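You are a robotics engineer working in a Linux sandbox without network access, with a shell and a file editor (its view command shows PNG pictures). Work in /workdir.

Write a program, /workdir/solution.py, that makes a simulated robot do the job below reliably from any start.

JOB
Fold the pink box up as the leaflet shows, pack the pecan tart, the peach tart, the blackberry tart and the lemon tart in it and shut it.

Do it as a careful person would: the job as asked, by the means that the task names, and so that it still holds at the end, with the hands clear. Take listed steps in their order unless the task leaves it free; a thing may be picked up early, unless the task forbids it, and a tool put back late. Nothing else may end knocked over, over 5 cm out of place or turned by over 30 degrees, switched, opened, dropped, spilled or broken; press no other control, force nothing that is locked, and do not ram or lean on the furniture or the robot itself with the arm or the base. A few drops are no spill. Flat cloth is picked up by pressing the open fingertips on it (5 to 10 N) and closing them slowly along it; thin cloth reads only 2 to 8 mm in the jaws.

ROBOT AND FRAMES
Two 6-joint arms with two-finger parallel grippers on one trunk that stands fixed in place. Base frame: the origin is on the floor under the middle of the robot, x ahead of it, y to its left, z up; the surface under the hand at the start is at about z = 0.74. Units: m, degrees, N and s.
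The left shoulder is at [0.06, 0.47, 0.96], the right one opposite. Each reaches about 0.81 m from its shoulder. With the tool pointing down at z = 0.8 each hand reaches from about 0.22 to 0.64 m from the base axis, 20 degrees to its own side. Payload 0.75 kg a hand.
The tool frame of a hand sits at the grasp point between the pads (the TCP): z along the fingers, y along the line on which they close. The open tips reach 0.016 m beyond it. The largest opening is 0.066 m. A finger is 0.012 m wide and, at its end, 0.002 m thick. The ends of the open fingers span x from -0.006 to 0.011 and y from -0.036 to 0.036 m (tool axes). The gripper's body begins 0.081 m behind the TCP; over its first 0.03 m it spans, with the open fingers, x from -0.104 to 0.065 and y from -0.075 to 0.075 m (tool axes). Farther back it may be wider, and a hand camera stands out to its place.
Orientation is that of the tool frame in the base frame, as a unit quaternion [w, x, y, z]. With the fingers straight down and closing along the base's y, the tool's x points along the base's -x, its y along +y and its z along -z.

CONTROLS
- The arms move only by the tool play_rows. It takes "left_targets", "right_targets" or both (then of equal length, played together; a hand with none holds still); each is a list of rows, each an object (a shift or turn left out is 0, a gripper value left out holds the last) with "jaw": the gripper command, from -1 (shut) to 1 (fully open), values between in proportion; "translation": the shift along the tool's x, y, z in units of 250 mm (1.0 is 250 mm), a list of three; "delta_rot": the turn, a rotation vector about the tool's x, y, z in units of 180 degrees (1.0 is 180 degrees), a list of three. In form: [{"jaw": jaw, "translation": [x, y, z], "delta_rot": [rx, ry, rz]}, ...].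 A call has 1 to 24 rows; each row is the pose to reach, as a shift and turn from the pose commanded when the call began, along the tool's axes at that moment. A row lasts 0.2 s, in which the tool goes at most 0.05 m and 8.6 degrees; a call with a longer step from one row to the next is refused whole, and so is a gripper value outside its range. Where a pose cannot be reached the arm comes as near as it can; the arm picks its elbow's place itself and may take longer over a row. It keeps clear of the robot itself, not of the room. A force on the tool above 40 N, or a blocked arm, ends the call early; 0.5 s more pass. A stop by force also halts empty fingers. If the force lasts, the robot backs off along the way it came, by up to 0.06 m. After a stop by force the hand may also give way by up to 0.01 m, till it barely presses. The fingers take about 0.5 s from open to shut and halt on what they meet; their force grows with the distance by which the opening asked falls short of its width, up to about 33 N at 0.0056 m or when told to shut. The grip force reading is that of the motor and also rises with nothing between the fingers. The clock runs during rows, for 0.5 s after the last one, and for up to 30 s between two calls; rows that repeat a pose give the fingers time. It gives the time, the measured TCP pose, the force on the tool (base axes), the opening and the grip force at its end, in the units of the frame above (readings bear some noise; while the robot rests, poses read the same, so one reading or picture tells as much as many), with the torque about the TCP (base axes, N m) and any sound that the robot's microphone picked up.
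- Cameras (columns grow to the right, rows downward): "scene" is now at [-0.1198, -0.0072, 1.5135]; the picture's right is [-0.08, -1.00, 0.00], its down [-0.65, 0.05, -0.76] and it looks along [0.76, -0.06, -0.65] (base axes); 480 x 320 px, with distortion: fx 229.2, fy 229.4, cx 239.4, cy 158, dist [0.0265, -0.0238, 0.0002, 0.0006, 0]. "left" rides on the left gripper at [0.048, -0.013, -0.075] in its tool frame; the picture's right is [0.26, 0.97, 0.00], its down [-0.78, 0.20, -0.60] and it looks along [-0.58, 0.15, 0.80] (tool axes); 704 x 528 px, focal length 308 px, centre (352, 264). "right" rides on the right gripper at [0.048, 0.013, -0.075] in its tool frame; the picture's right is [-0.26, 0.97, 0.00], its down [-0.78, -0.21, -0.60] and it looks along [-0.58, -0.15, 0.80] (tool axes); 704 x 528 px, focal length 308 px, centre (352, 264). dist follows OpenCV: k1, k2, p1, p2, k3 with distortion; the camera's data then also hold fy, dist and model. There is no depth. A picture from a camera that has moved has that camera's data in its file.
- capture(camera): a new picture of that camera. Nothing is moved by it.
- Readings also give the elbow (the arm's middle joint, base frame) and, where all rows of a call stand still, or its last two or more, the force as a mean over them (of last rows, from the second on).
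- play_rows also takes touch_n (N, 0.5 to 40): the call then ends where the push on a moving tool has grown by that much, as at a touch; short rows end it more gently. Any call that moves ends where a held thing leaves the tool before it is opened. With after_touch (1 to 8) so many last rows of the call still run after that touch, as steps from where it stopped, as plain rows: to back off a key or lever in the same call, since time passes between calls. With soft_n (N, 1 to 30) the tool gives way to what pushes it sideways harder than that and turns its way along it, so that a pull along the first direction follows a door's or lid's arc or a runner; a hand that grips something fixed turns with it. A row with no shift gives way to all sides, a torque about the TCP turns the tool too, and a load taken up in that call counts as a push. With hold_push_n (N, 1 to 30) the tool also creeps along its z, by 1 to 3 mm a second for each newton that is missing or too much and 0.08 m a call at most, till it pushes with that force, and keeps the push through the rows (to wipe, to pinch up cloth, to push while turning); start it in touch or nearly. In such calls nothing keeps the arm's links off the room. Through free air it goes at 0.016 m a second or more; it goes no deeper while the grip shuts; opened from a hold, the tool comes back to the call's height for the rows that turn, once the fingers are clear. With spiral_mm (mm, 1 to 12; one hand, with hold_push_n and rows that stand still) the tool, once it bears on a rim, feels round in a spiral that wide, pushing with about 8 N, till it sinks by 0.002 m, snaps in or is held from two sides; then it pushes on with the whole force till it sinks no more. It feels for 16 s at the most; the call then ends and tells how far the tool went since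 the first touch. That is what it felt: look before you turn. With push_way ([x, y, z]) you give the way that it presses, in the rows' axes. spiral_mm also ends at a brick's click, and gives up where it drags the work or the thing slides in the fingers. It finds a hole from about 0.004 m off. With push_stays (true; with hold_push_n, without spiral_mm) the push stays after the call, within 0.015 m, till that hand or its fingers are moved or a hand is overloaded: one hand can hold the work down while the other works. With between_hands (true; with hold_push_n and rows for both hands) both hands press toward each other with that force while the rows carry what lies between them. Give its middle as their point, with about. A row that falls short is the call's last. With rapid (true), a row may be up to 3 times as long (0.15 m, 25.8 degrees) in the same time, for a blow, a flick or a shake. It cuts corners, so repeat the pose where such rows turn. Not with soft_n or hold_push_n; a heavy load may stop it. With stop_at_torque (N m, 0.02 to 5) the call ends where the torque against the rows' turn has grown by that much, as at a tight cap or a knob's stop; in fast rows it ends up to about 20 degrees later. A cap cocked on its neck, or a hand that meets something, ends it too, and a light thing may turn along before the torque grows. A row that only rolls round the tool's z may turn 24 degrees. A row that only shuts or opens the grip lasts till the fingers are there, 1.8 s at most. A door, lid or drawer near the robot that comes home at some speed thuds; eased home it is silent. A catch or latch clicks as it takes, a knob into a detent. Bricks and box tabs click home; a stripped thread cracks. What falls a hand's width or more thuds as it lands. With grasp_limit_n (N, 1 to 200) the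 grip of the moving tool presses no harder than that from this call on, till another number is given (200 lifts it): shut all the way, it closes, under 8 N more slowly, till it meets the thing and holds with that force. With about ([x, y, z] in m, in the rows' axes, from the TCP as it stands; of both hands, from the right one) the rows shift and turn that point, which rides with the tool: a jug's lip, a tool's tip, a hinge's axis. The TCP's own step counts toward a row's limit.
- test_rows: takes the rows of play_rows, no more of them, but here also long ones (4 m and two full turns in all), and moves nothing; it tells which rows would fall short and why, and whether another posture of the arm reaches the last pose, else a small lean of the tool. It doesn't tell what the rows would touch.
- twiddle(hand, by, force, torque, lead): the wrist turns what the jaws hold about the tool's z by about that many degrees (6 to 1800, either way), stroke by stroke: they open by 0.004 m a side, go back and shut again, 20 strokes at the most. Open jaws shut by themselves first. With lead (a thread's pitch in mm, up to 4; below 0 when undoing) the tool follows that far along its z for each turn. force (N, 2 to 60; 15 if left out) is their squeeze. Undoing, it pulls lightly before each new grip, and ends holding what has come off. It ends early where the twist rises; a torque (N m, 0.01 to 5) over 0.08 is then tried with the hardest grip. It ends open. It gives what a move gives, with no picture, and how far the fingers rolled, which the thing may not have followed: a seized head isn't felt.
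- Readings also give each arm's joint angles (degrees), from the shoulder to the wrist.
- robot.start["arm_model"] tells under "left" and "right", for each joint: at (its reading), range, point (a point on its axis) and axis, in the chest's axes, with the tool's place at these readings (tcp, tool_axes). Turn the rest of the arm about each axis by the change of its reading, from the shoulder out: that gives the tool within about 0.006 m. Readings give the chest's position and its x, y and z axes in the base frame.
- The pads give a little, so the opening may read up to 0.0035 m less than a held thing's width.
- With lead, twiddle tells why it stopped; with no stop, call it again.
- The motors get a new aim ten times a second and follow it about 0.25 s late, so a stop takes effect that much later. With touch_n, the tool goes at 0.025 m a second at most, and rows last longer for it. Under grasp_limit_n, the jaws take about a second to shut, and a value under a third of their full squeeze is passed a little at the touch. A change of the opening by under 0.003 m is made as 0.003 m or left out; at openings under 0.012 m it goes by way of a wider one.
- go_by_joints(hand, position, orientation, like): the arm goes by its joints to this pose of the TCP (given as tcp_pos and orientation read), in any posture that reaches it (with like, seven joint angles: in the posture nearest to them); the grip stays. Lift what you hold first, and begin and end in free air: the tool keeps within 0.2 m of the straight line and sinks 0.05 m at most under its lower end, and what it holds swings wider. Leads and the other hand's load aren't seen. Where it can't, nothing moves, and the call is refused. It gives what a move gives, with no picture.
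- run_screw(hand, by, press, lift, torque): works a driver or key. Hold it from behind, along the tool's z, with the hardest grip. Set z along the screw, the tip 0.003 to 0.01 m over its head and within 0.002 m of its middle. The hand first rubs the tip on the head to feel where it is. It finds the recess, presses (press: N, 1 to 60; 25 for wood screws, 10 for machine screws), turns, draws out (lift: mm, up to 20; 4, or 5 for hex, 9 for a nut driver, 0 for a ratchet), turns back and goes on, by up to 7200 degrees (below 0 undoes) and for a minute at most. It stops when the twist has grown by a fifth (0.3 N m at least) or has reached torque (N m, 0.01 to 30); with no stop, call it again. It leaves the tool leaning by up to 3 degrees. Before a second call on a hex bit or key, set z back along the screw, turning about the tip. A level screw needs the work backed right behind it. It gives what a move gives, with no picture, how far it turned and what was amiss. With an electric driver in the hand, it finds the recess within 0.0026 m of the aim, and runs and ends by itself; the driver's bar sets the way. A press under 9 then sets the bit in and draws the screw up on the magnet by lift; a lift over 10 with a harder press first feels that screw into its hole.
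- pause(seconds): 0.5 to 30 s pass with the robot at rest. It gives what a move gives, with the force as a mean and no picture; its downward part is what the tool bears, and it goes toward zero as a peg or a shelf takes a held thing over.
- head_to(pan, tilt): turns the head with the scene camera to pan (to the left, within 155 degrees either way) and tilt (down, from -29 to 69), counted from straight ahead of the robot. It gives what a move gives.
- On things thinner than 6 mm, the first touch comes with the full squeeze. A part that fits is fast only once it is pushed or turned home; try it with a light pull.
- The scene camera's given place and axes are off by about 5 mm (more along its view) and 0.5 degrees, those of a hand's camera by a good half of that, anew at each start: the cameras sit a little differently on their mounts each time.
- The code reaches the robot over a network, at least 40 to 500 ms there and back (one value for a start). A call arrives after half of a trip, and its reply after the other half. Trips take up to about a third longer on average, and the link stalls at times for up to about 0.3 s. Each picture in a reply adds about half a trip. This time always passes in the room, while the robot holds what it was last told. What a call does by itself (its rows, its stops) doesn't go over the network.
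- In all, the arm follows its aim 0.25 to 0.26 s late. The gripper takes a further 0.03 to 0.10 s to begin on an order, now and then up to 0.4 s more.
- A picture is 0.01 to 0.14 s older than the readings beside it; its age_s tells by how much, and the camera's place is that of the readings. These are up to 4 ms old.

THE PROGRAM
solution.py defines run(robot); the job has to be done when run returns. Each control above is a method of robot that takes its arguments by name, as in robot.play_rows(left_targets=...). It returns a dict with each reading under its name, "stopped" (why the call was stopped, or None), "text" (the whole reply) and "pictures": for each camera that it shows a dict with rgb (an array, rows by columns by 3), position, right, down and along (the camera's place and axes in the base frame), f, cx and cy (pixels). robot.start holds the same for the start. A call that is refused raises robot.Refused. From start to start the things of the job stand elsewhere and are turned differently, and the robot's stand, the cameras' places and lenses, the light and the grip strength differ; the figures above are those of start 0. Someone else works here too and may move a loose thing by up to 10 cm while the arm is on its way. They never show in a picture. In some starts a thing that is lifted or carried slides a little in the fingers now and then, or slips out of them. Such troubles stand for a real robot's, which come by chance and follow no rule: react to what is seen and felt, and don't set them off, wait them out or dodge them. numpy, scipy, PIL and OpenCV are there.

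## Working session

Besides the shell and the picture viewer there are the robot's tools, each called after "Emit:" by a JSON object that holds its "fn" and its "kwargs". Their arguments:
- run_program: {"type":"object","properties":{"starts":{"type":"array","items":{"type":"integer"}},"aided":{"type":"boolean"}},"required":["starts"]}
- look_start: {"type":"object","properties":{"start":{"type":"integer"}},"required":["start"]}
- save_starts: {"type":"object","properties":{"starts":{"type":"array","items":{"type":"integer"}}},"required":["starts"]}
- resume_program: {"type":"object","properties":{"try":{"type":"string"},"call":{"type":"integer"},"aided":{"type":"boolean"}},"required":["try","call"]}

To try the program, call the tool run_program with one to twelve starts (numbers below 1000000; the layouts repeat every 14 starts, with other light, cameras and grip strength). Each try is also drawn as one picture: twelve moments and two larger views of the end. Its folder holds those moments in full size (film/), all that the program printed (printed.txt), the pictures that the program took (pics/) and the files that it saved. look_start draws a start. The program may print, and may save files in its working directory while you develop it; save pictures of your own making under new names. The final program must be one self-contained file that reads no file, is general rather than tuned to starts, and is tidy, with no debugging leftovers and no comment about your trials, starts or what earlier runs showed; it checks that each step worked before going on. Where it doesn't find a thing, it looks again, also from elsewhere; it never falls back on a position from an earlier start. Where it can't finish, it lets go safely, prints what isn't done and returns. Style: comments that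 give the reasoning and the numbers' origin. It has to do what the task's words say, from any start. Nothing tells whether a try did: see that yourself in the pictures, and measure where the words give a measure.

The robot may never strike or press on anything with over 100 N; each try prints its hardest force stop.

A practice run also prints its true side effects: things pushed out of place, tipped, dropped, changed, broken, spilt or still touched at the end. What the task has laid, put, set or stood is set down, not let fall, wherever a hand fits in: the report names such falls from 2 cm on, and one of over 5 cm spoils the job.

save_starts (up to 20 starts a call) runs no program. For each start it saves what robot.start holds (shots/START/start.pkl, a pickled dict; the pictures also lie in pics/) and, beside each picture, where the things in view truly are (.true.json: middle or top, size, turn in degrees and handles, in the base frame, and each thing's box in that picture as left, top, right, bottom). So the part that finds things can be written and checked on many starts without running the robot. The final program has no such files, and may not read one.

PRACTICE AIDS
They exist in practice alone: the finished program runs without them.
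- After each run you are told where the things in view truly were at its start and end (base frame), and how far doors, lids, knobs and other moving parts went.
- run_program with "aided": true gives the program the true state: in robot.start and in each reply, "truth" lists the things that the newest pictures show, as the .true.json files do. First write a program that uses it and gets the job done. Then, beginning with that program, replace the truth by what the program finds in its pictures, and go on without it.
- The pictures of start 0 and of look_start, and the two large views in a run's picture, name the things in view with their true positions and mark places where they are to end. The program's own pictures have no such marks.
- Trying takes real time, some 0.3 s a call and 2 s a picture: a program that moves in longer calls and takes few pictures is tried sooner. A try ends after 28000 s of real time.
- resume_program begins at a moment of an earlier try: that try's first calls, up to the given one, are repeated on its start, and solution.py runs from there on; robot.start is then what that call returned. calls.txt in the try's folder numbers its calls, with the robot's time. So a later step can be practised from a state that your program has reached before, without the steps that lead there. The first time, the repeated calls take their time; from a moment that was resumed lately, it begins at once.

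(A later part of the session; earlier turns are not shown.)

```bash
cd /workdir && cat p0_head.py p1_core.py
```

```text
"""Folds the pink box in the leaflet's order, packs the four tarts in it and shuts it.

The scene camera finds the flat blank, the leaflet and the baking sheet. The blank's known outline
then serves to calibrate both arms, and from there on the hands' cameras measure the box's place and
its creases before and after each fold. Creases spring back, so each is bent past its goal until it
rests there. A step that fails is taken again from what the cameras then show.

Lengths are in m unless marked, angles in degrees (joints: rad), forces in N.
"""
import copy
import re
from contextlib import suppress
from itertools import product

import cv2
import numpy as np
from scipy.ndimage import map_coordinates
from scipy.optimize import least_squares
from scipy.spatial.transform import Rotation

MM = 0.001
TABLE = 0.74                                   # the height of the work surface, as given
X, Y, Z = np.eye(3)


class Trouble(Exception):
    """A step did not come off; the caller looks again and retries or gives up."""


class Moved(Trouble):
    """The box is not where a step was planned for; it has been measured again."""


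class Stopped(Trouble):
    """The robot ended a move early: too much force, or the held thing left the fingers."""


# ---------------------------------------------------------------- geometry

def vec(*values):
    return np.array(values, float)


def unit(v):
    return v / np.linalg.norm(v)


def sin(degrees):
    return np.sin(np.radians(degrees))


def cos(degrees):
    return np.cos(np.radians(degrees))


def rot(rotvec):
    return cv2.Rodrigues(np.array(rotvec, float))[0]


def turn(axis, degrees):
    return rot(axis * np.radians(degrees))


def rotvec(R):
    return Rotation.from_matrix(R).as_rotvec()


def wrap(degrees):
    return (degrees + 180) % 360 - 180


def hand_axes(fingers, closing):
    """Tool orientation from the way the fingers point and the line on which they close."""
    z = unit(fingers)
    y = unit(closing - z * (closing @ z))
    return np.stack([np.cross(y, z), y, z], 1)


CIRCLE = np.array([turn(Z, angle) @ X for angle in range(0, 360, 10)])


# ---------------------------------------------------------------- the arm

# Link lengths and joint ranges are those of robot.start["arm_model"].
UPPER_ARM = vec(0.06, 0, 0.3)
FOREARM = 0.3
WRIST_TO_TCP = 0.1997
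JOINTS = [0, 1, 3, 4, 5, 6]                    # the third of the seven readings is a dummy
Q_LOW = np.radians([-175, -104, 2, -175, -105, -175])
Q_HIGH = np.radians([175, 70, 178, 175, 126, 175])
# The joints are springs with dry friction, measured by coming to postures from both sides:
# each stops short of its command by BAND (rad, more under load) and hangs by SAG per N m of
# the links' weight. STIFFNESS (N m/rad) turns a wanted push into an overshoot of the command.
BAND = np.radians([0.16, 0.2, 0.15, 0.16, 0.19, 0.15])
BAND_PER_LOAD = np.radians([0, 0.082, 0.07, 0, 0, 0])
SAG = np.radians([0, 0.145, 0.135, 0.5, 0.3, 0])
STIFFNESS = vec(66, 280, 280, 20, 60, 20)
OPENING = 0.066                                # the jaws' largest opening
TIP = vec(0.0034, 0, 0.0167)                   # midway between the fingertips, from the TCP
TIP_HALF = 0.005                               # half the width of a fingertip


# The hand's rail, its two cameras and the wrist, from the tip (mm): x range, half width, z range.
BLOCKS = [((-28, 22), 75, (-132, -98)), ((-107, -63), 22, (-172, -112)),
          ((42, 62), 24, (-107, -87)), ((-35, 35), 40, (-240, -150))]
HAND_BODY = MM * np.array([(x, y, z) for xs, side, zs in BLOCKS for x in xs
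                           for y in np.linspace(-side, side, 2 + side // 25) for z in zs])


def finger_points(width, heights=(0, 0.02, 0.045, 0.07)):
    """Corners of the fingers, which widen by 0.3 a side and thicken by 0.36 per unit from the tip."""
    return np.array([(x * (TIP_HALF + 0.3 * h), y * (width / 2 + t), -h)
                     for h in heights for t in (0.07 * h, 0.002 + 0.36 * h) for x in (-1, 1) for y in (-1, 1)])


def hand_room(points, p, R, width=None):
    """How far the points are from the hand's body, and from its fingers if their opening is given."""
    x, y, z = ((points - p) @ R).T / MM
    gaps = [[x0 - x, x - x1, abs(y) - side, z0 - z, z - z1] for (x0, x1), side, (z0, z1) in BLOCKS]
    if width is not None:
        gaps.append([abs(x) - TIP_HALF / MM + 0.3 * z, abs(y) - width / 2 / MM - 2 + 0.36 * z, z, z, -100 - z])
    return MM * np.max(gaps, axis=1).min(initial=1000)


def _about_y(a):
    return np.array([[np.cos(a), 0, np.sin(a)], [0, 1, 0], [-np.sin(a), 0, np.cos(a)]])


def _about_z(a):
    return np.array([[np.cos(a), -np.sin(a), 0], [np.sin(a), np.cos(a), 0], [0, 0, 1]])


class Arm:
    """Kinematics of one arm and what it was last told. Poses are those of the fingertips."""

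    def __init__(self, name):
        self.name = name
        self.sign = -1.0 if name == "left" else 1.0
        self.shoulder = vec(0.06, -0.47 * self.sign, 0.96)
        self.zero = np.zeros(6)                # true joint angles less their readings
        self.trim = np.zeros(6)                # what settling has added to the command
        self.way = np.zeros(6)                 # -1 or 1: the way each joint last went
        self.q = None                          # true joint angles aimed at
        self.sent = None                       # TCP pose last commanded
        self.adrift = True                     # that pose is known to some millimetres only
        self.width = OPENING
        self.push = np.zeros(3)

    def chain(self, q):
        """Tip position, orientation, and each joint's axis and a point on it."""
        waist = _about_z(self.sign * q[0])
        upper = waist @ _about_y(q[1])
        fore = upper @ _about_y(q[2])
        rolled = fore @ _about_z(self.sign * q[3])
        R = rolled @ _about_y(q[4]) @ _about_z(self.sign * q[5])
        elbow = self.shoulder + upper @ UPPER_ARM
        wrist = elbow + fore[:, 2] * FOREARM
        axes = [self.sign * Z, waist[:, 1], waist[:, 1], self.sign * fore[:, 2], rolled[:, 1],
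                self.sign * R[:, 2]]
        points = [self.shoulder, self.shoulder, elbow, wrist, wrist, wrist]
        return wrist + R @ (TIP + WRIST_TO_TCP * Z), R, np.array(axes), np.array(points)

    def fk(self, q):
        return self.chain(q)[:2]

    def place_wrist(self, wrist):
        """The first three joint angles, elbow up; None when out of reach."""
        w = wrist - self.shoulder
        upper = np.linalg.norm(UPPER_ARM)
        c = (w @ w - upper ** 2 - FOREARM ** 2) / (2 * upper * FOREARM)
        if c > 0.9999:
            return None
        bend, crook = np.arccos(c), np.arctan2(UPPER_ARM[0], UPPER_ARM[2])
        pitch = (np.arctan2(np.hypot(w[0], w[1]), w[2]) - crook
                 - np.arctan2(FOREARM * np.sin(bend), upper + FOREARM * np.cos(bend)))
        return vec(self.sign * np.arctan2(w[1], w[0]), pitch, bend + crook)

    def ik(self, p, R):
        """Joint angles with the wrist bent downward; None when out of reach."""
        q = self.place_wrist(p - R @ (TIP + WRIST_TO_TCP * Z))
        if q is None:
            return None
        M = (_about_z(self.sign * q[0]) @ _about_y(q[1] + q[2])).T @ R
        return np.r_[q, self.sign * np.arctan2(M[1, 2], M[0, 2]), np.arccos(np.clip(M[2, 2], -1, 1)),
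                     self.sign * np.arctan2(M[2, 1], -M[2, 0])]

    def pose(self):
        return self.fk(self.q)

    def command(self, q, push):
        """The TCP pose to ask for so that the arm comes to rest at q, pushing with push."""
        self.way = np.clip(self.way + (q - self.q) / np.radians(0.1), -1, 1)
        self.q, self.push = q, push
        p, R, axes, points = self.chain(q)
        # Upper arm, forearm and hand: mass in kg (fitted to the sag), its middle, and the joints that bear it.
        links = ((0.8, points[1:3].mean(0), 2), (0.75, points[2:4].mean(0), 3), (0.9, points[3] + 0.09 * R[:, 2], 6))
        load = sum(-9.81 * mass * np.cross(axes, centre - points)[:, 2] * (np.arange(6) < joints)
                   for mass, centre, joints in links)
        effort = np.cross(axes, p - points) @ push
        lead = self.way * (BAND + BAND_PER_LOAD * abs(effort - load)) - SAG * load + effort / STIFFNESS + self.trim
        p, R = self.fk(q - self.zero + lead)
        return p - R @ TIP, R

    def outline(self, q):
        """Points that stand for the hand and the forearm in checks of clearance."""
        p, R, _, points = self.chain(q)
        return np.vstack([p + HAND_BODY @ R.T, p, p - 0.05 * R[:, 2], np.linspace(points[2], points[3], 5)])


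class Way:
    """A waypoint: tip position, orientation, jaw opening and push; None keeps the last value."""

    def __init__(self, p=None, R=None, width=None, push=None):
        self.p, self.R, self.width, self.push = p, R, width, push


class Rig:
    """Moves the arms. All poses are true ones in the base frame."""

    def __init__(self, robot):
        self.robot = robot
        self.reply = robot.start
        self.clicks = 0
        self.left, self.right = self.arms = Arm("left"), Arm("right")
        self.room = lambda points: 1.0          # how far points are from the leaflet
        self.things = lambda: np.zeros((0, 3))  # points of all that stands on the table
        for arm in self.arms:
            self.resync(arm)

    def other(self, arm):
        return self.right if arm is self.left else self.left

    def read_tcp(self, arm):
        w, x, y, z = self.reply[arm.name + "_orientation"]
        return np.array(self.reply[arm.name + "_tcp_pos"]), Rotation.from_quat([x, y, z, w]).as_matrix()

    def read_joints(self, arm):
        """From the pose, which is given more finely than the joint angles are."""
        p, R = self.read_tcp(arm)
        q = arm.ik(p + R @ TIP, R)
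        return np.radians(self.reply[arm.name + "_joint angles"])[JOINTS] if q is None else q

    def where(self, arm):
        return arm.fk(self.read_joints(arm) + arm.zero)

    def gap(self, arm):
        return self.reply[arm.name + "_width"]

    def force(self, arm):
        return np.linalg.norm(self.reply[arm.name + "_ft_force"])

    def resync(self, arm, moving=False):
        """After a stop the measured pose is the commanded one.

        A hand that moved then sags by up to 10 mm before it is read, unless something bears it.
        """
        arm.q, arm.way, arm.adrift = self.read_joints(arm) + arm.zero, np.zeros(6), True
        p, R = self.read_tcp(arm)
        borne = arm.command(arm.q, -self.reply[arm.name + "_ft_force"][2] * Z)[0] - p
        sag = arm.command(arm.q, np.zeros(3))[0] - p
        arm.sent = p + moving * sag * np.clip(borne[2] / sag[2], 0, min(1, 0.01 / np.linalg.norm(sag))), R

    def call(self, control, **arguments):
        """Uses a control and keeps its readings."""
        try:
            self.reply = control(**arguments)
        except self.robot.Refused as refusal:
            for arm in self.arms:
                self.resync(arm)
            raise Trouble("a move was refused: %s" % refusal) from refusal

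    def anchor(self, arm):
        """Rows are relative, so fix the commanded pose by an absolute move where the arm stands."""
        p, R = arm.command(arm.q, np.zeros(3))
        x, y, z, w = Rotation.from_matrix(R).as_quat()
        like = np.insert(np.degrees(arm.q - arm.zero), 2, 0)
        self.call(self.robot.go_by_joints, hand=arm.name, position=list(p), orientation=[w, x, y, z], like=list(like))
        arm.sent, arm.adrift = (p, R), False

    # -- planning

    def margin(self, arm, poses, other=None, things=None):
        """The least room that the poses leave, in degrees at the joints and in mm round the hand."""
        worst, last = np.inf, None
        things = self.things() if things is None else things
        for p, R in poses:
            q = arm.ik(p, R)
            if q is None or (last is not None and abs(q - last)[[3, 5]].max() > 2.5):
                return -np.inf
            last = q
            read = q - arm.zero
            points = arm.outline(q)
            # The robot's own plate ends at x = 0.18 and its top is at z = 0.83.
            plate = np.maximum(points[:, 0] - 0.19, points[:, 2] - 0.86)
            room = min(plate.min(), self.room(points), points[:len(HAND_BODY), 2].min() - TABLE,
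                       hand_room(things, p, R))
            if other is not None:
                room = min(room, np.linalg.norm(points[:, None] - other[None], axis=2).min() - 0.035)
            # A shoulder degree is worth about three of the others; a wrist under 15 degrees is near singular.
            worst = min(worst, room / MM, np.degrees(min((read - Q_LOW).min(), 3 * (Q_HIGH - read)[1],
                                                         (Q_HIGH - read).min(), read[4] - 0.2, read[2] - 0.45)))
        return worst

    def choose(self, options, other=None, things=None, enough=12):
        """Of (cost, arm, poses, result) options the cheapest with room enough, else the roomiest."""
        best, best_score = None, -np.inf
        things = self.things() if things is None else things
        for cost, arm, poses, result in sorted(options, key=lambda option: option[0]):
            if enough - cost <= best_score:
                break
            room = self.margin(arm, poses, other, things)
            if room > 0 and min(room, enough) - cost > best_score:
                best, best_score = result, min(room, enough) - cost
        if best is None:
            raise Trouble("no way to reach the work")
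        return best

    # -- moving

    def steps(self, arm, ways, step, turn_step):
        """The waypoints cut into rows of (joint angles, opening, push)."""
        p0, R0 = arm.pose()
        width0, push0, rows = arm.width, arm.push, []
        for way in ways:
            p, R, width, push = (old if new is None else new for old, new in
                                 zip((p0, R0, width0, push0), (way.p, way.R, way.width, way.push)))
            spin = rotvec(R0.T @ R)
            count = 1 + int(max(np.linalg.norm(p - p0) / step, np.degrees(np.linalg.norm(spin)) / turn_step,
                                np.linalg.norm(push - push0) / 6) - 1e-6)
            for f in np.arange(1, count + 1) / count:
                q = arm.ik(p0 + f * (p - p0), R0 @ rot(f * spin))
                if q is None:
                    raise Trouble("a move leads out of reach")
                rows.append((q, width0 + f * (width - width0) if width * width0 else width,
                             push0 + f * (push - push0)))
            p0, R0, width0, push0 = p, R, width, push
        return rows

    @staticmethod
    def split(tracks):
        """Cuts rows that would step farther than a row may (0.05 m, 8.6 degrees)."""
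        last = {arm: arm.sent for arm in tracks}
        result = {arm: [] for arm in tracks}
        for row in zip(*tracks.values()):
            moves = [(arm, p - last[arm][0], rotvec(last[arm][1].T @ R), width)
                     for arm, (p, R, width) in zip(tracks, row)]
            count = 1 + int(max(max(np.linalg.norm(shift) / 0.047, np.linalg.norm(spin) / 0.143)
                                for _, shift, spin, _ in moves))
            for arm, shift, spin, width in moves:
                p0, R0 = last[arm]
                result[arm] += [(p0 + f * shift, R0 @ rot(f * spin), width)
                                for f in np.arange(1, count + 1) / count]
                last[arm] = result[arm][-1][:2]
        return result

    def play(self, plans, carrying=False, **options):
        """Plays rows of (joint angles, opening, push) for one arm or both."""
        count = max(len(rows) for rows in plans.values())
        tracks = {}
        for arm, rows in plans.items():
            tracks[arm] = [(*arm.command(q, push), width)
                           for q, width, push in rows + rows[-1:] * (count - len(rows))]
            arm.width = rows[-1][1]
        while all(tracks.values()):
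            tracks, targets = self.split(tracks), {}
            for arm, track in tracks.items():
                p0, R0 = arm.sent
                targets[arm.name + "_targets"] = [
                    {"translation": list(R0.T @ (p - p0) / 0.25), "delta_rot": list(rotvec(R0.T @ R) / np.pi),
                     "jaw": float(2 * width / OPENING - 1)} for p, R, width in track[:24]]
                arm.sent = track[:24][-1][:2]
            self.call(self.robot.play_rows, **targets, **options)
            self.clicks += "".join(re.findall(r"heard:.*", self.reply["text"])).count("click")
            done, reason = 24, self.reply["stopped"]
            for arm in tracks:
                # A row that falls short sets the commanded pose back to where the hand got.
                if arm.name + " hand out of reach" in self.reply["text"]:
                    arm.sent, arm.adrift = self.read_tcp(arm), True
            if reason:
                aims = {arm: (arm.q, arm.way, arm.push, arm.sent) for arm in self.arms}
                for arm in self.arms:
                    self.resync(arm, arm in tracks)
                # While folding, the robot takes card that slides off a pad for a load that was lost.
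                row = re.search(r"row (\d+).*left the tool", reason)
                if carrying or not row:
                    raise Stopped("the arm was stopped: %s" % reason)
                done, count = max(int(row.group(1)) - 1, 1), len(next(iter(tracks.values())))
                for arm, (arm.q, arm.way, arm.push, sent) in aims.items():
                    tracks.setdefault(arm, [(*sent, arm.width)] * count)
            tracks = {arm: track[done:] for arm, track in tracks.items()}

    def move(self, arm, *ways, step=0.02, turn_step=5, **options):
        """Along straight lines, by step and turn_step in each row of 0.2 s; an empty Way waits for a row."""
        self.play({arm: self.steps(arm, ways, step, turn_step)}, **options)

    def travel(self, arm, p, R, width=None, height=0.075, **options):
        """To a pose in free air: over all things on the table, with no part of the hand under height."""
        goal = arm.ik(p, R)
        if goal is None:
            raise Trouble("a pose is out of reach")
        if arm.adrift:
            self.anchor(arm)
        shares, things = np.linspace(0, 1, 121), self.things()
        wrists = np.linspace(*[arm.chain(q)[3][3] for q in (arm.q, goal)], len(shares))
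        hands = np.linspace(arm.q[3:], goal[3:], len(shares))
        needs = []
        for wrist, hand in zip(wrists, hands):
            points = arm.outline(np.r_[arm.place_wrist(wrist), hand])
            over = np.linalg.norm(points[:, None, :2] - things[:, :2], axis=2) < 0.05
            needs.append(max(TABLE + height - points[:, 2].min(),
                             (over * (things[:, 2] + 0.015 - points[:, 2:])).max(initial=0)))
        # Rise ahead of need, and steeply at both ends. A raised wrist is drawn in to stay within reach.
        lifts = np.minimum((needs - abs(shares[:, None] - shares)).max(1), 3 * np.minimum(shares, 1 - shares))
        path = []
        for wrist, hand, lift in zip(wrists - arm.shoulder, hands, lifts):
            reach = max(np.linalg.norm(wrist), 0.58)
            wrist = wrist + lift * Z
            path.append(np.r_[arm.place_wrist(arm.shoulder + wrist * min(1, reach / np.linalg.norm(wrist))), hand])
        poses = [arm.fk(q) for q in path]
        # A row goes 30 mm or 5.4 degrees, about two thirds of what it may.
        length = np.r_[0, np.cumsum([max(np.linalg.norm(b[0] - a[0]) / 0.03,
                                         np.linalg.norm(rotvec(a[1].T @ b[1])) / 0.095, 1e-6)
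                                     for a, b in zip(poses, poses[1:])])]
        marks = np.linspace(0, length[-1], int(length[-1]) + 2)[1:]
        path = np.array(path)
        width = arm.width if width is None else width
        arm.trim = np.zeros(6)
        self.play({arm: [(vec(*(np.interp(m, length, column) for column in path.T)), width, np.zeros(3))
                         for m in marks]}, **options)
        if arm.adrift or np.linalg.norm(self.where(arm)[0] - p) > 0.012:
            self.anchor(arm)

    def settle(self, arm, **options):
        """Works off what friction has left of the last move."""
        for _ in range(2):
            if np.linalg.norm(self.where(arm)[0] - arm.pose()[0]) < 0.0015:
                return
            miss = np.clip(arm.q - arm.zero - self.read_joints(arm), -0.01, 0.01)
            off = abs(miss) > np.radians(0.08)
            arm.trim = arm.trim + 0.7 * miss * off
            arm.way = np.where(off, np.sign(miss), arm.way)
            self.move(arm, Way(), Way(), **options)

    def park(self, arm):
        """High over its own side of the table, out of the other arm's and the scene camera's way."""
        p = vec(0.33, -0.44 * arm.sign, 0.98)
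        if np.linalg.norm(arm.pose()[0] - p) > 0.01:
            self.travel(arm, p, hand_axes(-Z, Y), OPENING, height=0.12)
```

```bash
cd /workdir && cat p3_box.py p4_vis.py
```

```text
# ---------------------------------------------------------------- the box

CARD = 0.003
# The blank, in mm, as measured from above. The origin is the middle of the floor and y runs
# toward the lid. Each panel: parent, and its outline, which starts with the crease and runs
# counterclockwise. A name that ends in "+" has a mirror image at negative x.
_BLANK = {
    "floor": (None, [(-76.7, -81.5), (76.7, -81.5), (76.7, 81.5), (-76.7, 81.5)]),
    "side+": ("floor", [(76.5, 78.5), (76.5, -78.5), (127.7, -78.5), (127.7, 78.5)]),
    "front ear+": ("side+", [(125.8, -78.5), (79.7, -78.5), (79.7, -138), (115.5, -138), (125.8, -118)]),
    "back ear+": ("side+", [(79.5, 78.5), (125.8, 78.5), (125.8, 116.5), (115.5, 136.8), (79.5, 136.8)]),
    "front wall": ("floor", [(78, -81.5), (-78, -81.5), (-78, -132.7), (78, -132.7)]),
    "wall top": ("front wall", [(74, -132.7), (-74, -132.7), (-74, -139.3), (74, -139.3)]),
    "inner wall": ("wall top", [(72.7, -139.3), (-72.7, -139.3), (-72.7, -188.2), (-59.5, -188.2),
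                                (-59, -191.2), (-26.5, -191.2), (-26, -188.2), (26, -188.2),
                                (26.5, -191.2), (59, -191.2), (59.5, -188.2), (72.7, -188.2)]),
    "back wall": ("floor", [(-76.6, 81.5), (76.6, 81.5), (76.6, 133), (-76.6, 133)]),
    "lid": ("back wall", [(-72.3, 133), (72.3, 133), (72.3, 285.5), (-72.3, 285.5)]),
    "wing+": ("lid", [(71.5, 278.8), (71.5, 138), (80, 140.5), (88, 145), (97.2, 155), (107.3, 170),
                      (115, 185.5), (115, 263)]),
    "flap": ("lid", [(-68, 285.5), (68, 285.5), (55.3, 328.3), (-55.3, 328.3)]),
}
PANELS = {}
for _name, (_parent, _outline) in _BLANK.items():
    _outline = np.array(_outline) * MM
    PANELS[_name] = _parent, _outline
    if _name.endswith("+"):
        PANELS[_name.replace("+", "-")] = (_parent.replace("+", "-"),
                                           np.roll(_outline[::-1], 2, axis=0) * [-1, 1])
CREASES = [name for name in PANELS if name != "floor"]


class Box:
    """Where the box stands and how far each crease is folded, in degrees."""

    def __init__(self, x, y, yaw):
        self.x, self.y, self.yaw = x, y, yaw
        self.angle = dict.fromkeys(CREASES, 0.0)

    def copy(self, **changes):
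        twin = Box(self.x, self.y, self.yaw)
        twin.angle = dict(self.angle)
        twin.__dict__.update(changes)
        return twin

    def folded(self, angles):
        return self.copy(angle={**self.angle, **angles})

    @property
    def axes(self):
        return turn(Z, self.yaw)

    def point(self, x, y, z):
        """A point given from the middle of the floor, with z from the table."""
        return vec(self.x, self.y, TABLE) + self.axes @ vec(x, y, z)

    def frames(self):
        """For each panel (R, t), which take the flat blank's mid-plane to the base frame."""
        frames = {"floor": (self.axes, self.point(0, 0, CARD / 2))}
        for name in CREASES:
            parent, outline = PANELS[name]
            R, t = frames[parent]
            a, b = np.c_[outline[:2], [0, 0]]
            fold = turn(unit(b - a), self.angle[name])
            frames[name] = R @ fold, t + R @ (a - fold @ a)
        return frames

    def crease(self, name):
        """The crease's middle, and the ways outward, along it and inward-up, with the flap unfolded."""
        parent, outline = PANELS[name]
        R, t = self.frames()[parent]
        a, b = np.c_[outline[:2], [0, 0]]
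        along = unit(b - a)
        return t + R @ (a + b) / 2, R @ np.cross(Z, along), R @ along, R[:, 2]

    def edge(self, name):
        """How far out from its crease, and how high over it, a flap ends."""
        return reach_of(name) * vec(cos(self.angle[name]), sin(self.angle[name]))

    def edge_on(self, names, eye):
        """The box with these flaps pointing at the eye."""
        angles = {}
        for name in names:
            middle, out, _, up = self.crease(name)
            angles[name] = np.degrees(np.arctan2((eye - middle) @ up, (eye - middle) @ out))
        return self.folded({name: angle for name, angle in angles.items() if 0 < angle < 115})

    def corners(self):
        return np.vstack([t + PANELS[name][1] @ R[:, :2].T for name, (R, t) in self.frames().items()])

    def distance(self, other):
        """How far the floor's corners lie from those of the box in another place."""
        return max(np.linalg.norm(self.point(x, y, 0) - other.point(x, y, 0)) for x, y in PANELS["floor"][1])

    def middle(self, name):
        R, t = self.frames()[name]
        return t + R @ np.r_[PANELS[name][1].mean(0), 0]


def reach_of(name):
    """How far a flap stands out from its crease."""
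    outline = PANELS[name][1]
    along = unit(outline[1] - outline[0])
    return ((outline - outline[0]) @ [-along[1], along[0]]).max()


# ---------------------------------------------------------------- pictures

# Where the open fingers stand in the left camera's picture; the right one's is its mirror image.
FINGER_PIXELS = [[(0, 150), (255, 150), (262, 205), (150, 400), (110, 528), (0, 528)],
                 [(435, 205), (470, 205), (704, 335), (704, 528), (440, 528), (425, 260)]]


class View:
    """A picture with its camera's place (t) and axes (R) in the base frame."""

    def __init__(self, picture, hand=None):
        self.rgb = picture["rgb"]
        self.focal = vec(picture["f"], picture.get("fy", picture["f"]))
        self.centre = vec(picture["cx"], picture["cy"])
        self.dist = np.array(picture["dist"], float) if "dist" in picture else None
        u, _, v = np.linalg.svd(np.stack([picture["right"], picture["down"], picture["along"]], 1))
        self.R, self.t = u @ v, np.array(picture["position"], float)
        self.slack = np.repeat([0.008, 0.012], 3)      # doubt about t (m) and R (rad): 1.5 times the given one
        self.smooth = cv2.GaussianBlur(self.rgb.astype("f4"), (0, 0), 0.7)
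        red, green, blue = np.moveaxis(np.log(self.smooth + 12), 2, 0)
        # Differences of logarithms don't change with the light: about 0.15 on the card and 0 on
        # wood, paper and the card's grey cut edge.
        self.pink = (red + blue) / 2 - green
        # In direct light the card washes out to white, and still counts as pink: it is then rich in
        # blue, unlike wood, and either has red at the top of its range or is no yellower than grey.
        washed = np.maximum((self.smooth[..., 0] - 238) / 12, (self.pink + 0.02) / 0.025)
        self.pink = np.maximum(self.pink, 0.1 * np.minimum(np.minimum(washed, (self.smooth[..., 2] - 160) / 25), 1))
        self.light = np.log(self.smooth @ vec(0.4, 0.1, 0.5).astype("f4") + 25)
        self.clear = np.ones(self.rgb.shape[:2], "u1")
        if hand:
            cv2.fillPoly(self.clear, [np.array(p, "i4") for p in FINGER_PIXELS], 0)
            self.clear = np.ascontiguousarray(self.clear[:, ::-1] if hand == "right" else self.clear)

    def project(self, points, shift=np.zeros(6)):
        """Pixel coordinates (array indices) and depth, with the camera moved by shift."""
        c = (points - self.t - shift[:3]) @ (rot(shift[3:]) @ self.R)
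        xy = c[:, :2] / np.maximum(c[:, 2:], 1e-3)
        if self.dist is not None:
            r2 = np.minimum((xy ** 2).sum(1, keepdims=True), 2)
            xy = xy * (1 + self.dist[0] * r2 + self.dist[1] * r2 ** 2)
        return xy * self.focal + self.centre - 0.5, c[:, 2]

    def placed(self, t, R):
        twin = copy.copy(self)
        twin.t, twin.R = t, R
        return twin

    def shifted(self, shift):
        return self.placed(self.t + shift[:3], rot(shift[3:]) @ self.R)

    def sample(self, layer, pixels):
        return map_coordinates(layer, [pixels[..., 1], pixels[..., 0]], order=1, mode="nearest")

    def shows(self, pixels, depth):
        height, width = self.clear.shape
        inside = (depth > 0.03) & (pixels > 4).all(1) & (pixels < [width - 5, height - 5]).all(1)
        index = np.where(inside[:, None], pixels, 0).astype(int)
        return inside & (self.clear[index[:, 1], index[:, 0]] > 0)


def _edge_samples():
    """Points every 4 mm round all panels: panel, place, way along, and the crease there, if any."""
    rows = []
    creases = {name: PANELS[name][1][:2] for name in CREASES}
    for index, (name, (_, outline)) in enumerate(PANELS.items()):
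        own = [c for c in CREASES if name in (c, PANELS[c][0])]
        for a, b in zip(outline, np.roll(outline, -1, 0)):
            count = int(np.linalg.norm(b - a) / 0.004)
            for p in a + (b - a) * (np.arange(count)[:, None] + 0.5) / max(count, 1):
                crease = -1
                for c in own:
                    start, end = creases[c]
                    f = np.clip((p - start) @ (end - start) / ((end - start) @ (end - start)), 0, 1)
                    if np.linalg.norm(start + f * (end - start) - p) < 0.001:
                        crease = CREASES.index(c)
                rows.append([index, crease, *p, 0, *unit(b - a), 0])
    rows = np.array(rows)
    return rows[:, 0].astype(int), rows[:, 1].astype(int), rows[:, 2:5], rows[:, 5:8]


EDGE_PANEL, EDGE_CREASE, EDGE_PLACE, EDGE_ALONG = _edge_samples()
HULLS = [cv2.convexHull(outline.astype("f4"))[:, 0].astype(float) for _, outline in PANELS.values()]


def panel_frames(box):
    """The panels' turns and shifts as two arrays."""
    frames = box.frames()
    return np.array([frames[name][0] for name in PANELS]), np.array([frames[name][1] for name in PANELS])


def hidden(points, eye, Rs, ts, own=-1):
    """Which points lie behind a panel other than their own."""
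    covered = np.zeros(len(points), bool)
    for index, hull in enumerate(HULLS):
        a, b = (points - ts[index]) @ Rs[index], (eye - ts[index]) @ Rs[index]
        top = np.sign(b[2]) * CARD / 2
        crosses = (own != index) & ((a[:, 2] - top) * np.sign(b[2]) < -0.0008)
        if crosses.any():
            a = a[crosses]
            hit = (a + (b - a) * ((top - a[:, 2]) / (b[2] - a[:, 2] + 1e-12))[:, None])[:, None, :2] - hull
            side = np.roll(hull, -1, 0) - hull
            inside = (side[:, 0] * hit[..., 1] - side[:, 1] * hit[..., 0]) / np.linalg.norm(side, axis=1)
            covered[crosses] |= inside.min(1) > -0.0005
    return covered


class Outline:
    """The edges of the box's faces that a view should show, and where the picture has them."""

    def __init__(self, view, box, panels=None):
        self.view = view
        Rs, ts = panel_frames(box)
        fold = np.r_[[box.angle[name] for name in CREASES], 0][EDGE_CREASE]
        keep = (EDGE_CREASE < 0) | (fold > 40)          # a crease shows only once it is well folded
        if panels is not None:
            keep &= np.isin(EDGE_PANEL, [list(PANELS).index(name) for name in panels])
        panel, along, fold = EDGE_PANEL[keep], EDGE_ALONG[keep], fold[keep]
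        R, t = Rs[panel], ts[panel]
        outward = np.cross(along, Z)
        sight = view.t - np.einsum("nij,nj->ni", R, EDGE_PLACE[keep]) - t
        facing = (sight * R[:, :, 2]).sum(1) / np.linalg.norm(sight, axis=1)
        face = np.sign(facing)[:, None]
        # At a crease the inner faces meet short of it, and the outer ones go round it.
        mitre = np.minimum(np.tan(np.radians(fold / 2)), np.where(facing > 0, 3, 0.5))[:, None]
        place = EDGE_PLACE[keep] + CARD / 2 * face * (Z - mitre * outward)
        points = np.einsum("nij,nj->ni", R, place) + t
        pixels, depth = view.project(points)
        tangent = view.project(points + 1e-4 * np.einsum("nij,nj->ni", R, along))[0] - pixels
        across = view.project(points + 1e-4 * np.einsum("nij,nj->ni", R, outward))[0] - pixels
        normal = tangent[:, ::-1] * [1, -1] / (np.linalg.norm(tangent, axis=1, keepdims=True) + 1e-12)
        normal *= np.sign((normal * across).sum(1))[:, None]
        # Inside a fold there is no edge to see, and a face seen edge-on is too narrow.
        seen = view.shows(pixels, depth) & (abs(facing) > 0.15) & ((fold == 0) | (facing < 0))
        seen[seen] = ~hidden(points[seen], view.t, Rs, ts, panel[seen])
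        self.panel, self.place, self.pixels, self.normal = panel[seen], place[seen], pixels[seen], normal[seen]
        # A crease is rounded, and a face that hangs over lies in deep shade.
        self.weight = (np.where(fold == 0, 1.0, 0.3) * np.where(face[:, 0] * R[:, 2, 2] < -0.1, 0.3, 1))[seen]

    def search(self, reach):
        """Within reach pixels across each edge: where the pink face ends, and how clearly (0 to 1)."""
        view = self.view
        stride = 0.5 if reach < 10 else 1.0
        offsets = np.arange(-reach - 3, reach + 3.01, stride)
        line = self.pixels[:, None] + self.normal[:, None] * offsets[:, None]
        pink, light = view.sample(view.pink, line), view.sample(view.light, line)
        one, n = int(1 / stride), len(offsets) - int(6 / stride)
        pink, light = ([layer[:, k * one:k * one + n] for k in range(7)] for layer in (pink, light))
        inner = (pink[0] + pink[1]) / 2
        fade = (pink[1] + pink[2] - pink[4] - pink[5]) / 2
        step = light[2] - light[4]
        strength = np.maximum(fade, 0) / 0.12 + np.minimum(abs(step), 1.2) / 0.5
        # The face must be pink and lit; black beyond it is a finger, not the card's end.
        strength *= np.clip((inner - 0.03) / 0.04, 0, 1) * (light[1] > np.log(58))
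        strength *= np.where((light[6] < np.log(52)) & (light[1] > np.log(100)), 0.2, 1)
        offsets = offsets[3 * one:3 * one + n]
        best = np.clip((strength * np.exp(-0.5 * (offsets / (0.9 * reach)) ** 2)).argmax(1), 1, n - 2)
        a, b, c = (strength[np.arange(len(best)), best + k] for k in (-1, 0, 1))
        found = offsets[best] + stride * np.clip(0.5 * (a - c) / np.minimum(a - 2 * b + c, -1e-6), -1, 1)
        self.target = self.pixels + self.normal * found[:, None]
        self.clarity = np.clip((b - 0.2) / 0.5, 0, 1) * (b >= np.maximum(a, c) * 0.9)
        return self

    def misfit(self, frames, shift):
        Rs, ts = frames
        points = np.einsum("nij,nj->ni", Rs[self.panel], self.place) + ts[self.panel]
        return ((self.view.project(points, shift)[0] - self.target) * self.normal).sum(1)


def support(views, box, panels=None, reach=2.0):
    """How many of the edge points that should show are found, and how many should show."""
    outlines = [Outline(view, box, panels).search(reach) for view in views]
    return sum(o.clarity @ o.weight for o in outlines), sum(o.weight.sum() for o in outlines)


def borne_out(views, box, panels, least, share=0.6):
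    """A right guess finds about nine in ten of its edge points, and one that is 10 mm off three at most."""
    found, due = support(views, box, panels)
    return found > max(least, share * due)


def changed(box, changes):
    """The box with x, y, yaw and crease angles changed by the given amounts."""
    moved = box.copy(**{k: getattr(box, k) + v for k, v in changes.items() if k not in CREASES})
    return moved.folded({k: box.angle[k] + v for k, v in changes.items() if k in CREASES})


def linearise(outlines, box, doubt):
    """The misfits, and how they change per spread of each unknown: the box's, then the cameras'."""
    def misfits(frames, shifts):
        return np.concatenate([o.misfit(frames, s) for o, s in zip(outlines, shifts)])

    frames, still = panel_frames(box), np.zeros((len(outlines), 6))
    slack = np.concatenate([o.view.slack for o in outlines])
    misfit = misfits(frames, still)
    columns = [misfits(panel_frames(changed(box, {k: 1e-3 * v})), still) for k, v in doubt.items()]
    columns += [misfits(frames, d.reshape(-1, 6)) for d in 1e-3 * np.diag(slack)]
    return misfit, (np.array(columns) - misfit).T / 1e-3


def refine(views, box, doubt, reaches=(12, 8, 5, 3, 2, 2), panels=None):
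    """Fits the box, and small shifts of the cameras, to the edges.

    doubt gives the prior spread of what may change: "x" and "y" in m, "yaw" and creases in
    degrees. Returns the box, the shifted views and the spread that is left.
    """
    count = len(doubt)
    spread = np.r_[list(doubt.values()), np.concatenate([view.slack for view in views])]

    def state(x):
        shifts = (x * spread)[count:].reshape(-1, 6)
        return changed(box, dict(zip(doubt, x * spread))), [v.shifted(s) for v, s in zip(views, shifts)]

    x = np.zeros(len(spread))
    for reach in reaches:
        current, shifted = state(x)
        outlines = [Outline(view, current, panels).search(reach) for view in shifted]
        trust = np.concatenate([o.clarity * o.weight for o in outlines])
        misfit, J = linearise(outlines, current, doubt)
        scale, change = max(0.8, 0.3 * reach), np.zeros_like(x)
        for wide in (2, 2, 1, 1, 1, 1):
            # Neighbouring points err together, so each counts as a third of a measurement.
            w = trust / (1 + ((misfit + J @ change) / (wide * scale)) ** 2) ** 2 / scale ** 2 / 3
            A = J.T @ (J * w[:, None]) + np.eye(len(x))
            change = -np.linalg.solve(A, J.T @ (w * misfit) + x)
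        x = x + change
    return (*state(x), dict(zip(doubt, np.sqrt(np.diag(np.linalg.inv(A))) * spread)))


def promise(view, box, doubt):
    """How much a picture from this view would tell about the unknowns (log of the gain)."""
    outline = Outline(view, box)
    outline.target = outline.pixels
    _, J = linearise([outline], box, doubt)
    A = J.T @ (J * outline.weight[:, None]) / 3 + np.eye(J.shape[1])
    return -0.5 * np.log(np.diag(np.linalg.inv(A))[:len(doubt)]).sum()


def carried_by(name):
    """A panel and all that hang on it."""
    return [name] + [c for child in CREASES if PANELS[child][0] == name for c in carried_by(child)]


def merit(views, box, panels=None, reach=2.0):
    """Edges found count for a guess (0.65 each), and edges missed count against it (0.35)."""
    found, due = support(views, box, panels, reach)
    return found - 0.35 * due


def best_fit(fits):
    return max(fits, key=lambda fit: merit(fit[1], fit[0]))


def scan(views, box, name):
    """The crease's angles that the edges bear out best; no crease stays beyond 100 degrees by itself."""
    angles = np.arange(-15, 100, 3.0)
    score = np.array([merit(views, box.folded({name: a}), carried_by(name), 5.0) for a in angles])
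    peaks = [k for k in np.argsort(-score) if score[k] >= score[max(k - 2, 0):k + 3].max()]
    return angles[peaks[:2]]


POSE_DOUBT = {"x": 0.01, "y": 0.01, "yaw": 3.0}        # about as far as one fold shifts the box


def fit_place(views, box, panels):
    """Fits the box's place by these panels. A place some centimetres off needs strong evidence."""
    def fit(shift):
        return refine(views, changed(box, dict(zip("xy", shift))), POSE_DOUBT, (35, 25, 16, 10, 6, 4, 3), panels)

    near = fit((0, 0))
    if borne_out(near[1], near[0], panels, 25):
        return near
    far = best_fit([fit(shift) for shift in (*0.03 * CIRCLE[::6], *0.06 * CIRCLE[::3])])
    return far if borne_out(far[1], far[0], panels, 80, 0.75) else near


def measure(views, box, creases):
    """Fits the box's place and the named creases, which may be far from what was expected."""
    def likely(fit):
        # A flap that shows only one edge fits two angles alike; then the nearer one is taken.
        return merit(fit[1], fit[0]) - 0.2 * sum(abs(fit[0].angle[name] - box.angle[name]) for name in creases)

    loose = [panel for name in creases for panel in carried_by(name)]
    # Any flap that stands up may have been nudged by a few degrees.
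    raised = {name: 4.0 for name in CREASES if box.middle(name)[2] > TABLE + CARD}
    doubt = {**POSE_DOUBT, **raised, **dict.fromkeys(creases, 10.0)}
    fits = [refine(views, box, doubt, (25, 16, 10, 6, 4, 3, 2, 2))]
    placed, shifted, _ = fit_place(views, box, [panel for panel in PANELS if panel not in loose])
    fits.append(refine(views, placed, doubt, (8, 5, 3, 2, 2)))
    for name in creases:
        start = placed.folded(max(fits, key=likely)[0].angle)
        fits += [refine(views, start.folded({name: angle}), doubt, (8, 5, 3, 2, 2))
                 for angle in scan(shifted, start, name)]
    return max(fits, key=likely)


# ---------------------------------------------------------------- calibration

# Outline points of the two open fingertips in the left camera's picture, and the tips' corners.
TIP_PIXELS = {-1: [(190, 173.5), (249.2, 170.2), (248.4, 199.6), (198.3, 289.5)],
              1: [(500, 245.3), (452.2, 219.1), (439.8, 242.7), (448.5, 289.5)]}
TIP_CORNERS = np.array([TIP + (x * 0.00515, side * OPENING / 2, 0) for side in (-1, 1) for x in (1, -1)])


def fit_camera(view, box):
    """The view moved to where it was taken from, which may be 12 degrees from where that is read."""
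    fits = []
    for spin in sorted(product((0, -0.1, 0.1), repeat=3), key=np.linalg.norm):
        fits.append(refine([view.shifted(vec(0, 0, 0, *spin))], box, {}, (30, 30, 20, 12, 8, 5, 3, 3, 2, 2)))
        if borne_out(fits[-1][1], box, None, 100, 0.88):
            break
    return best_fit(fits)[1][0]


def tip_corners(view, hand):
    """The four corners of the dark fingertips in a picture, each where two fitted lines cross."""
    value = view.smooth.max(2)
    shifts = np.mgrid[-30:31, -30:31].reshape(2, -1).T
    corners = []
    for side in (-1, 1):
        shape = np.array(TIP_PIXELS[side if hand == "left" else -side]) - 0.5
        if hand == "right":
            shape[:, 0] = view.rgb.shape[1] - 1 - shape[:, 0]
        points = np.array([np.linspace(a + 0.12 * (b - a), b - 0.12 * (b - a), 20)
                           for a, b in zip(shape, shape[1:])])
        normals = np.array([unit((b - a)[::-1] * [1, -1]) for a, b in zip(shape, shape[1:])])[:, None]
        normals *= np.sign((normals * (points[:, :1] - shape.mean(0))).sum(2, keepdims=True))
        tries = points + shifts[:, None, None]
        contrast = np.log((view.sample(value, tries + 2.5 * normals) + 8)
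                          / (view.sample(value, tries - 2.5 * normals) + 8))
        points = points + shifts[np.minimum(contrast, 0.6).sum((1, 2)).argmax()]
        offsets = np.arange(-5, 5.01, 0.25)
        rise = np.diff(view.sample(value, points[:, :, None] + normals[:, :, None] * offsets[:, None]))
        rise = np.maximum(rise, 0) ** 3 + 1e-9
        points = points + normals * ((rise * (offsets[:-1] + 0.125)).sum(2) / rise.sum(2))[..., None]
        fits = [cv2.fitLine(p.astype("f4"), cv2.DIST_WELSCH, 0.5, 0.01, 0.01).ravel().astype(float)
                for p in points]
        lines = [np.cross([x, y, 1], [x + dx, y + dy, 1]) for dx, dy, x, y in fits]
        corners += [c[:2] / c[2] for c in (np.cross(lines[0], lines[1]), np.cross(lines[1], lines[2]))]
    return np.array(corners)
```

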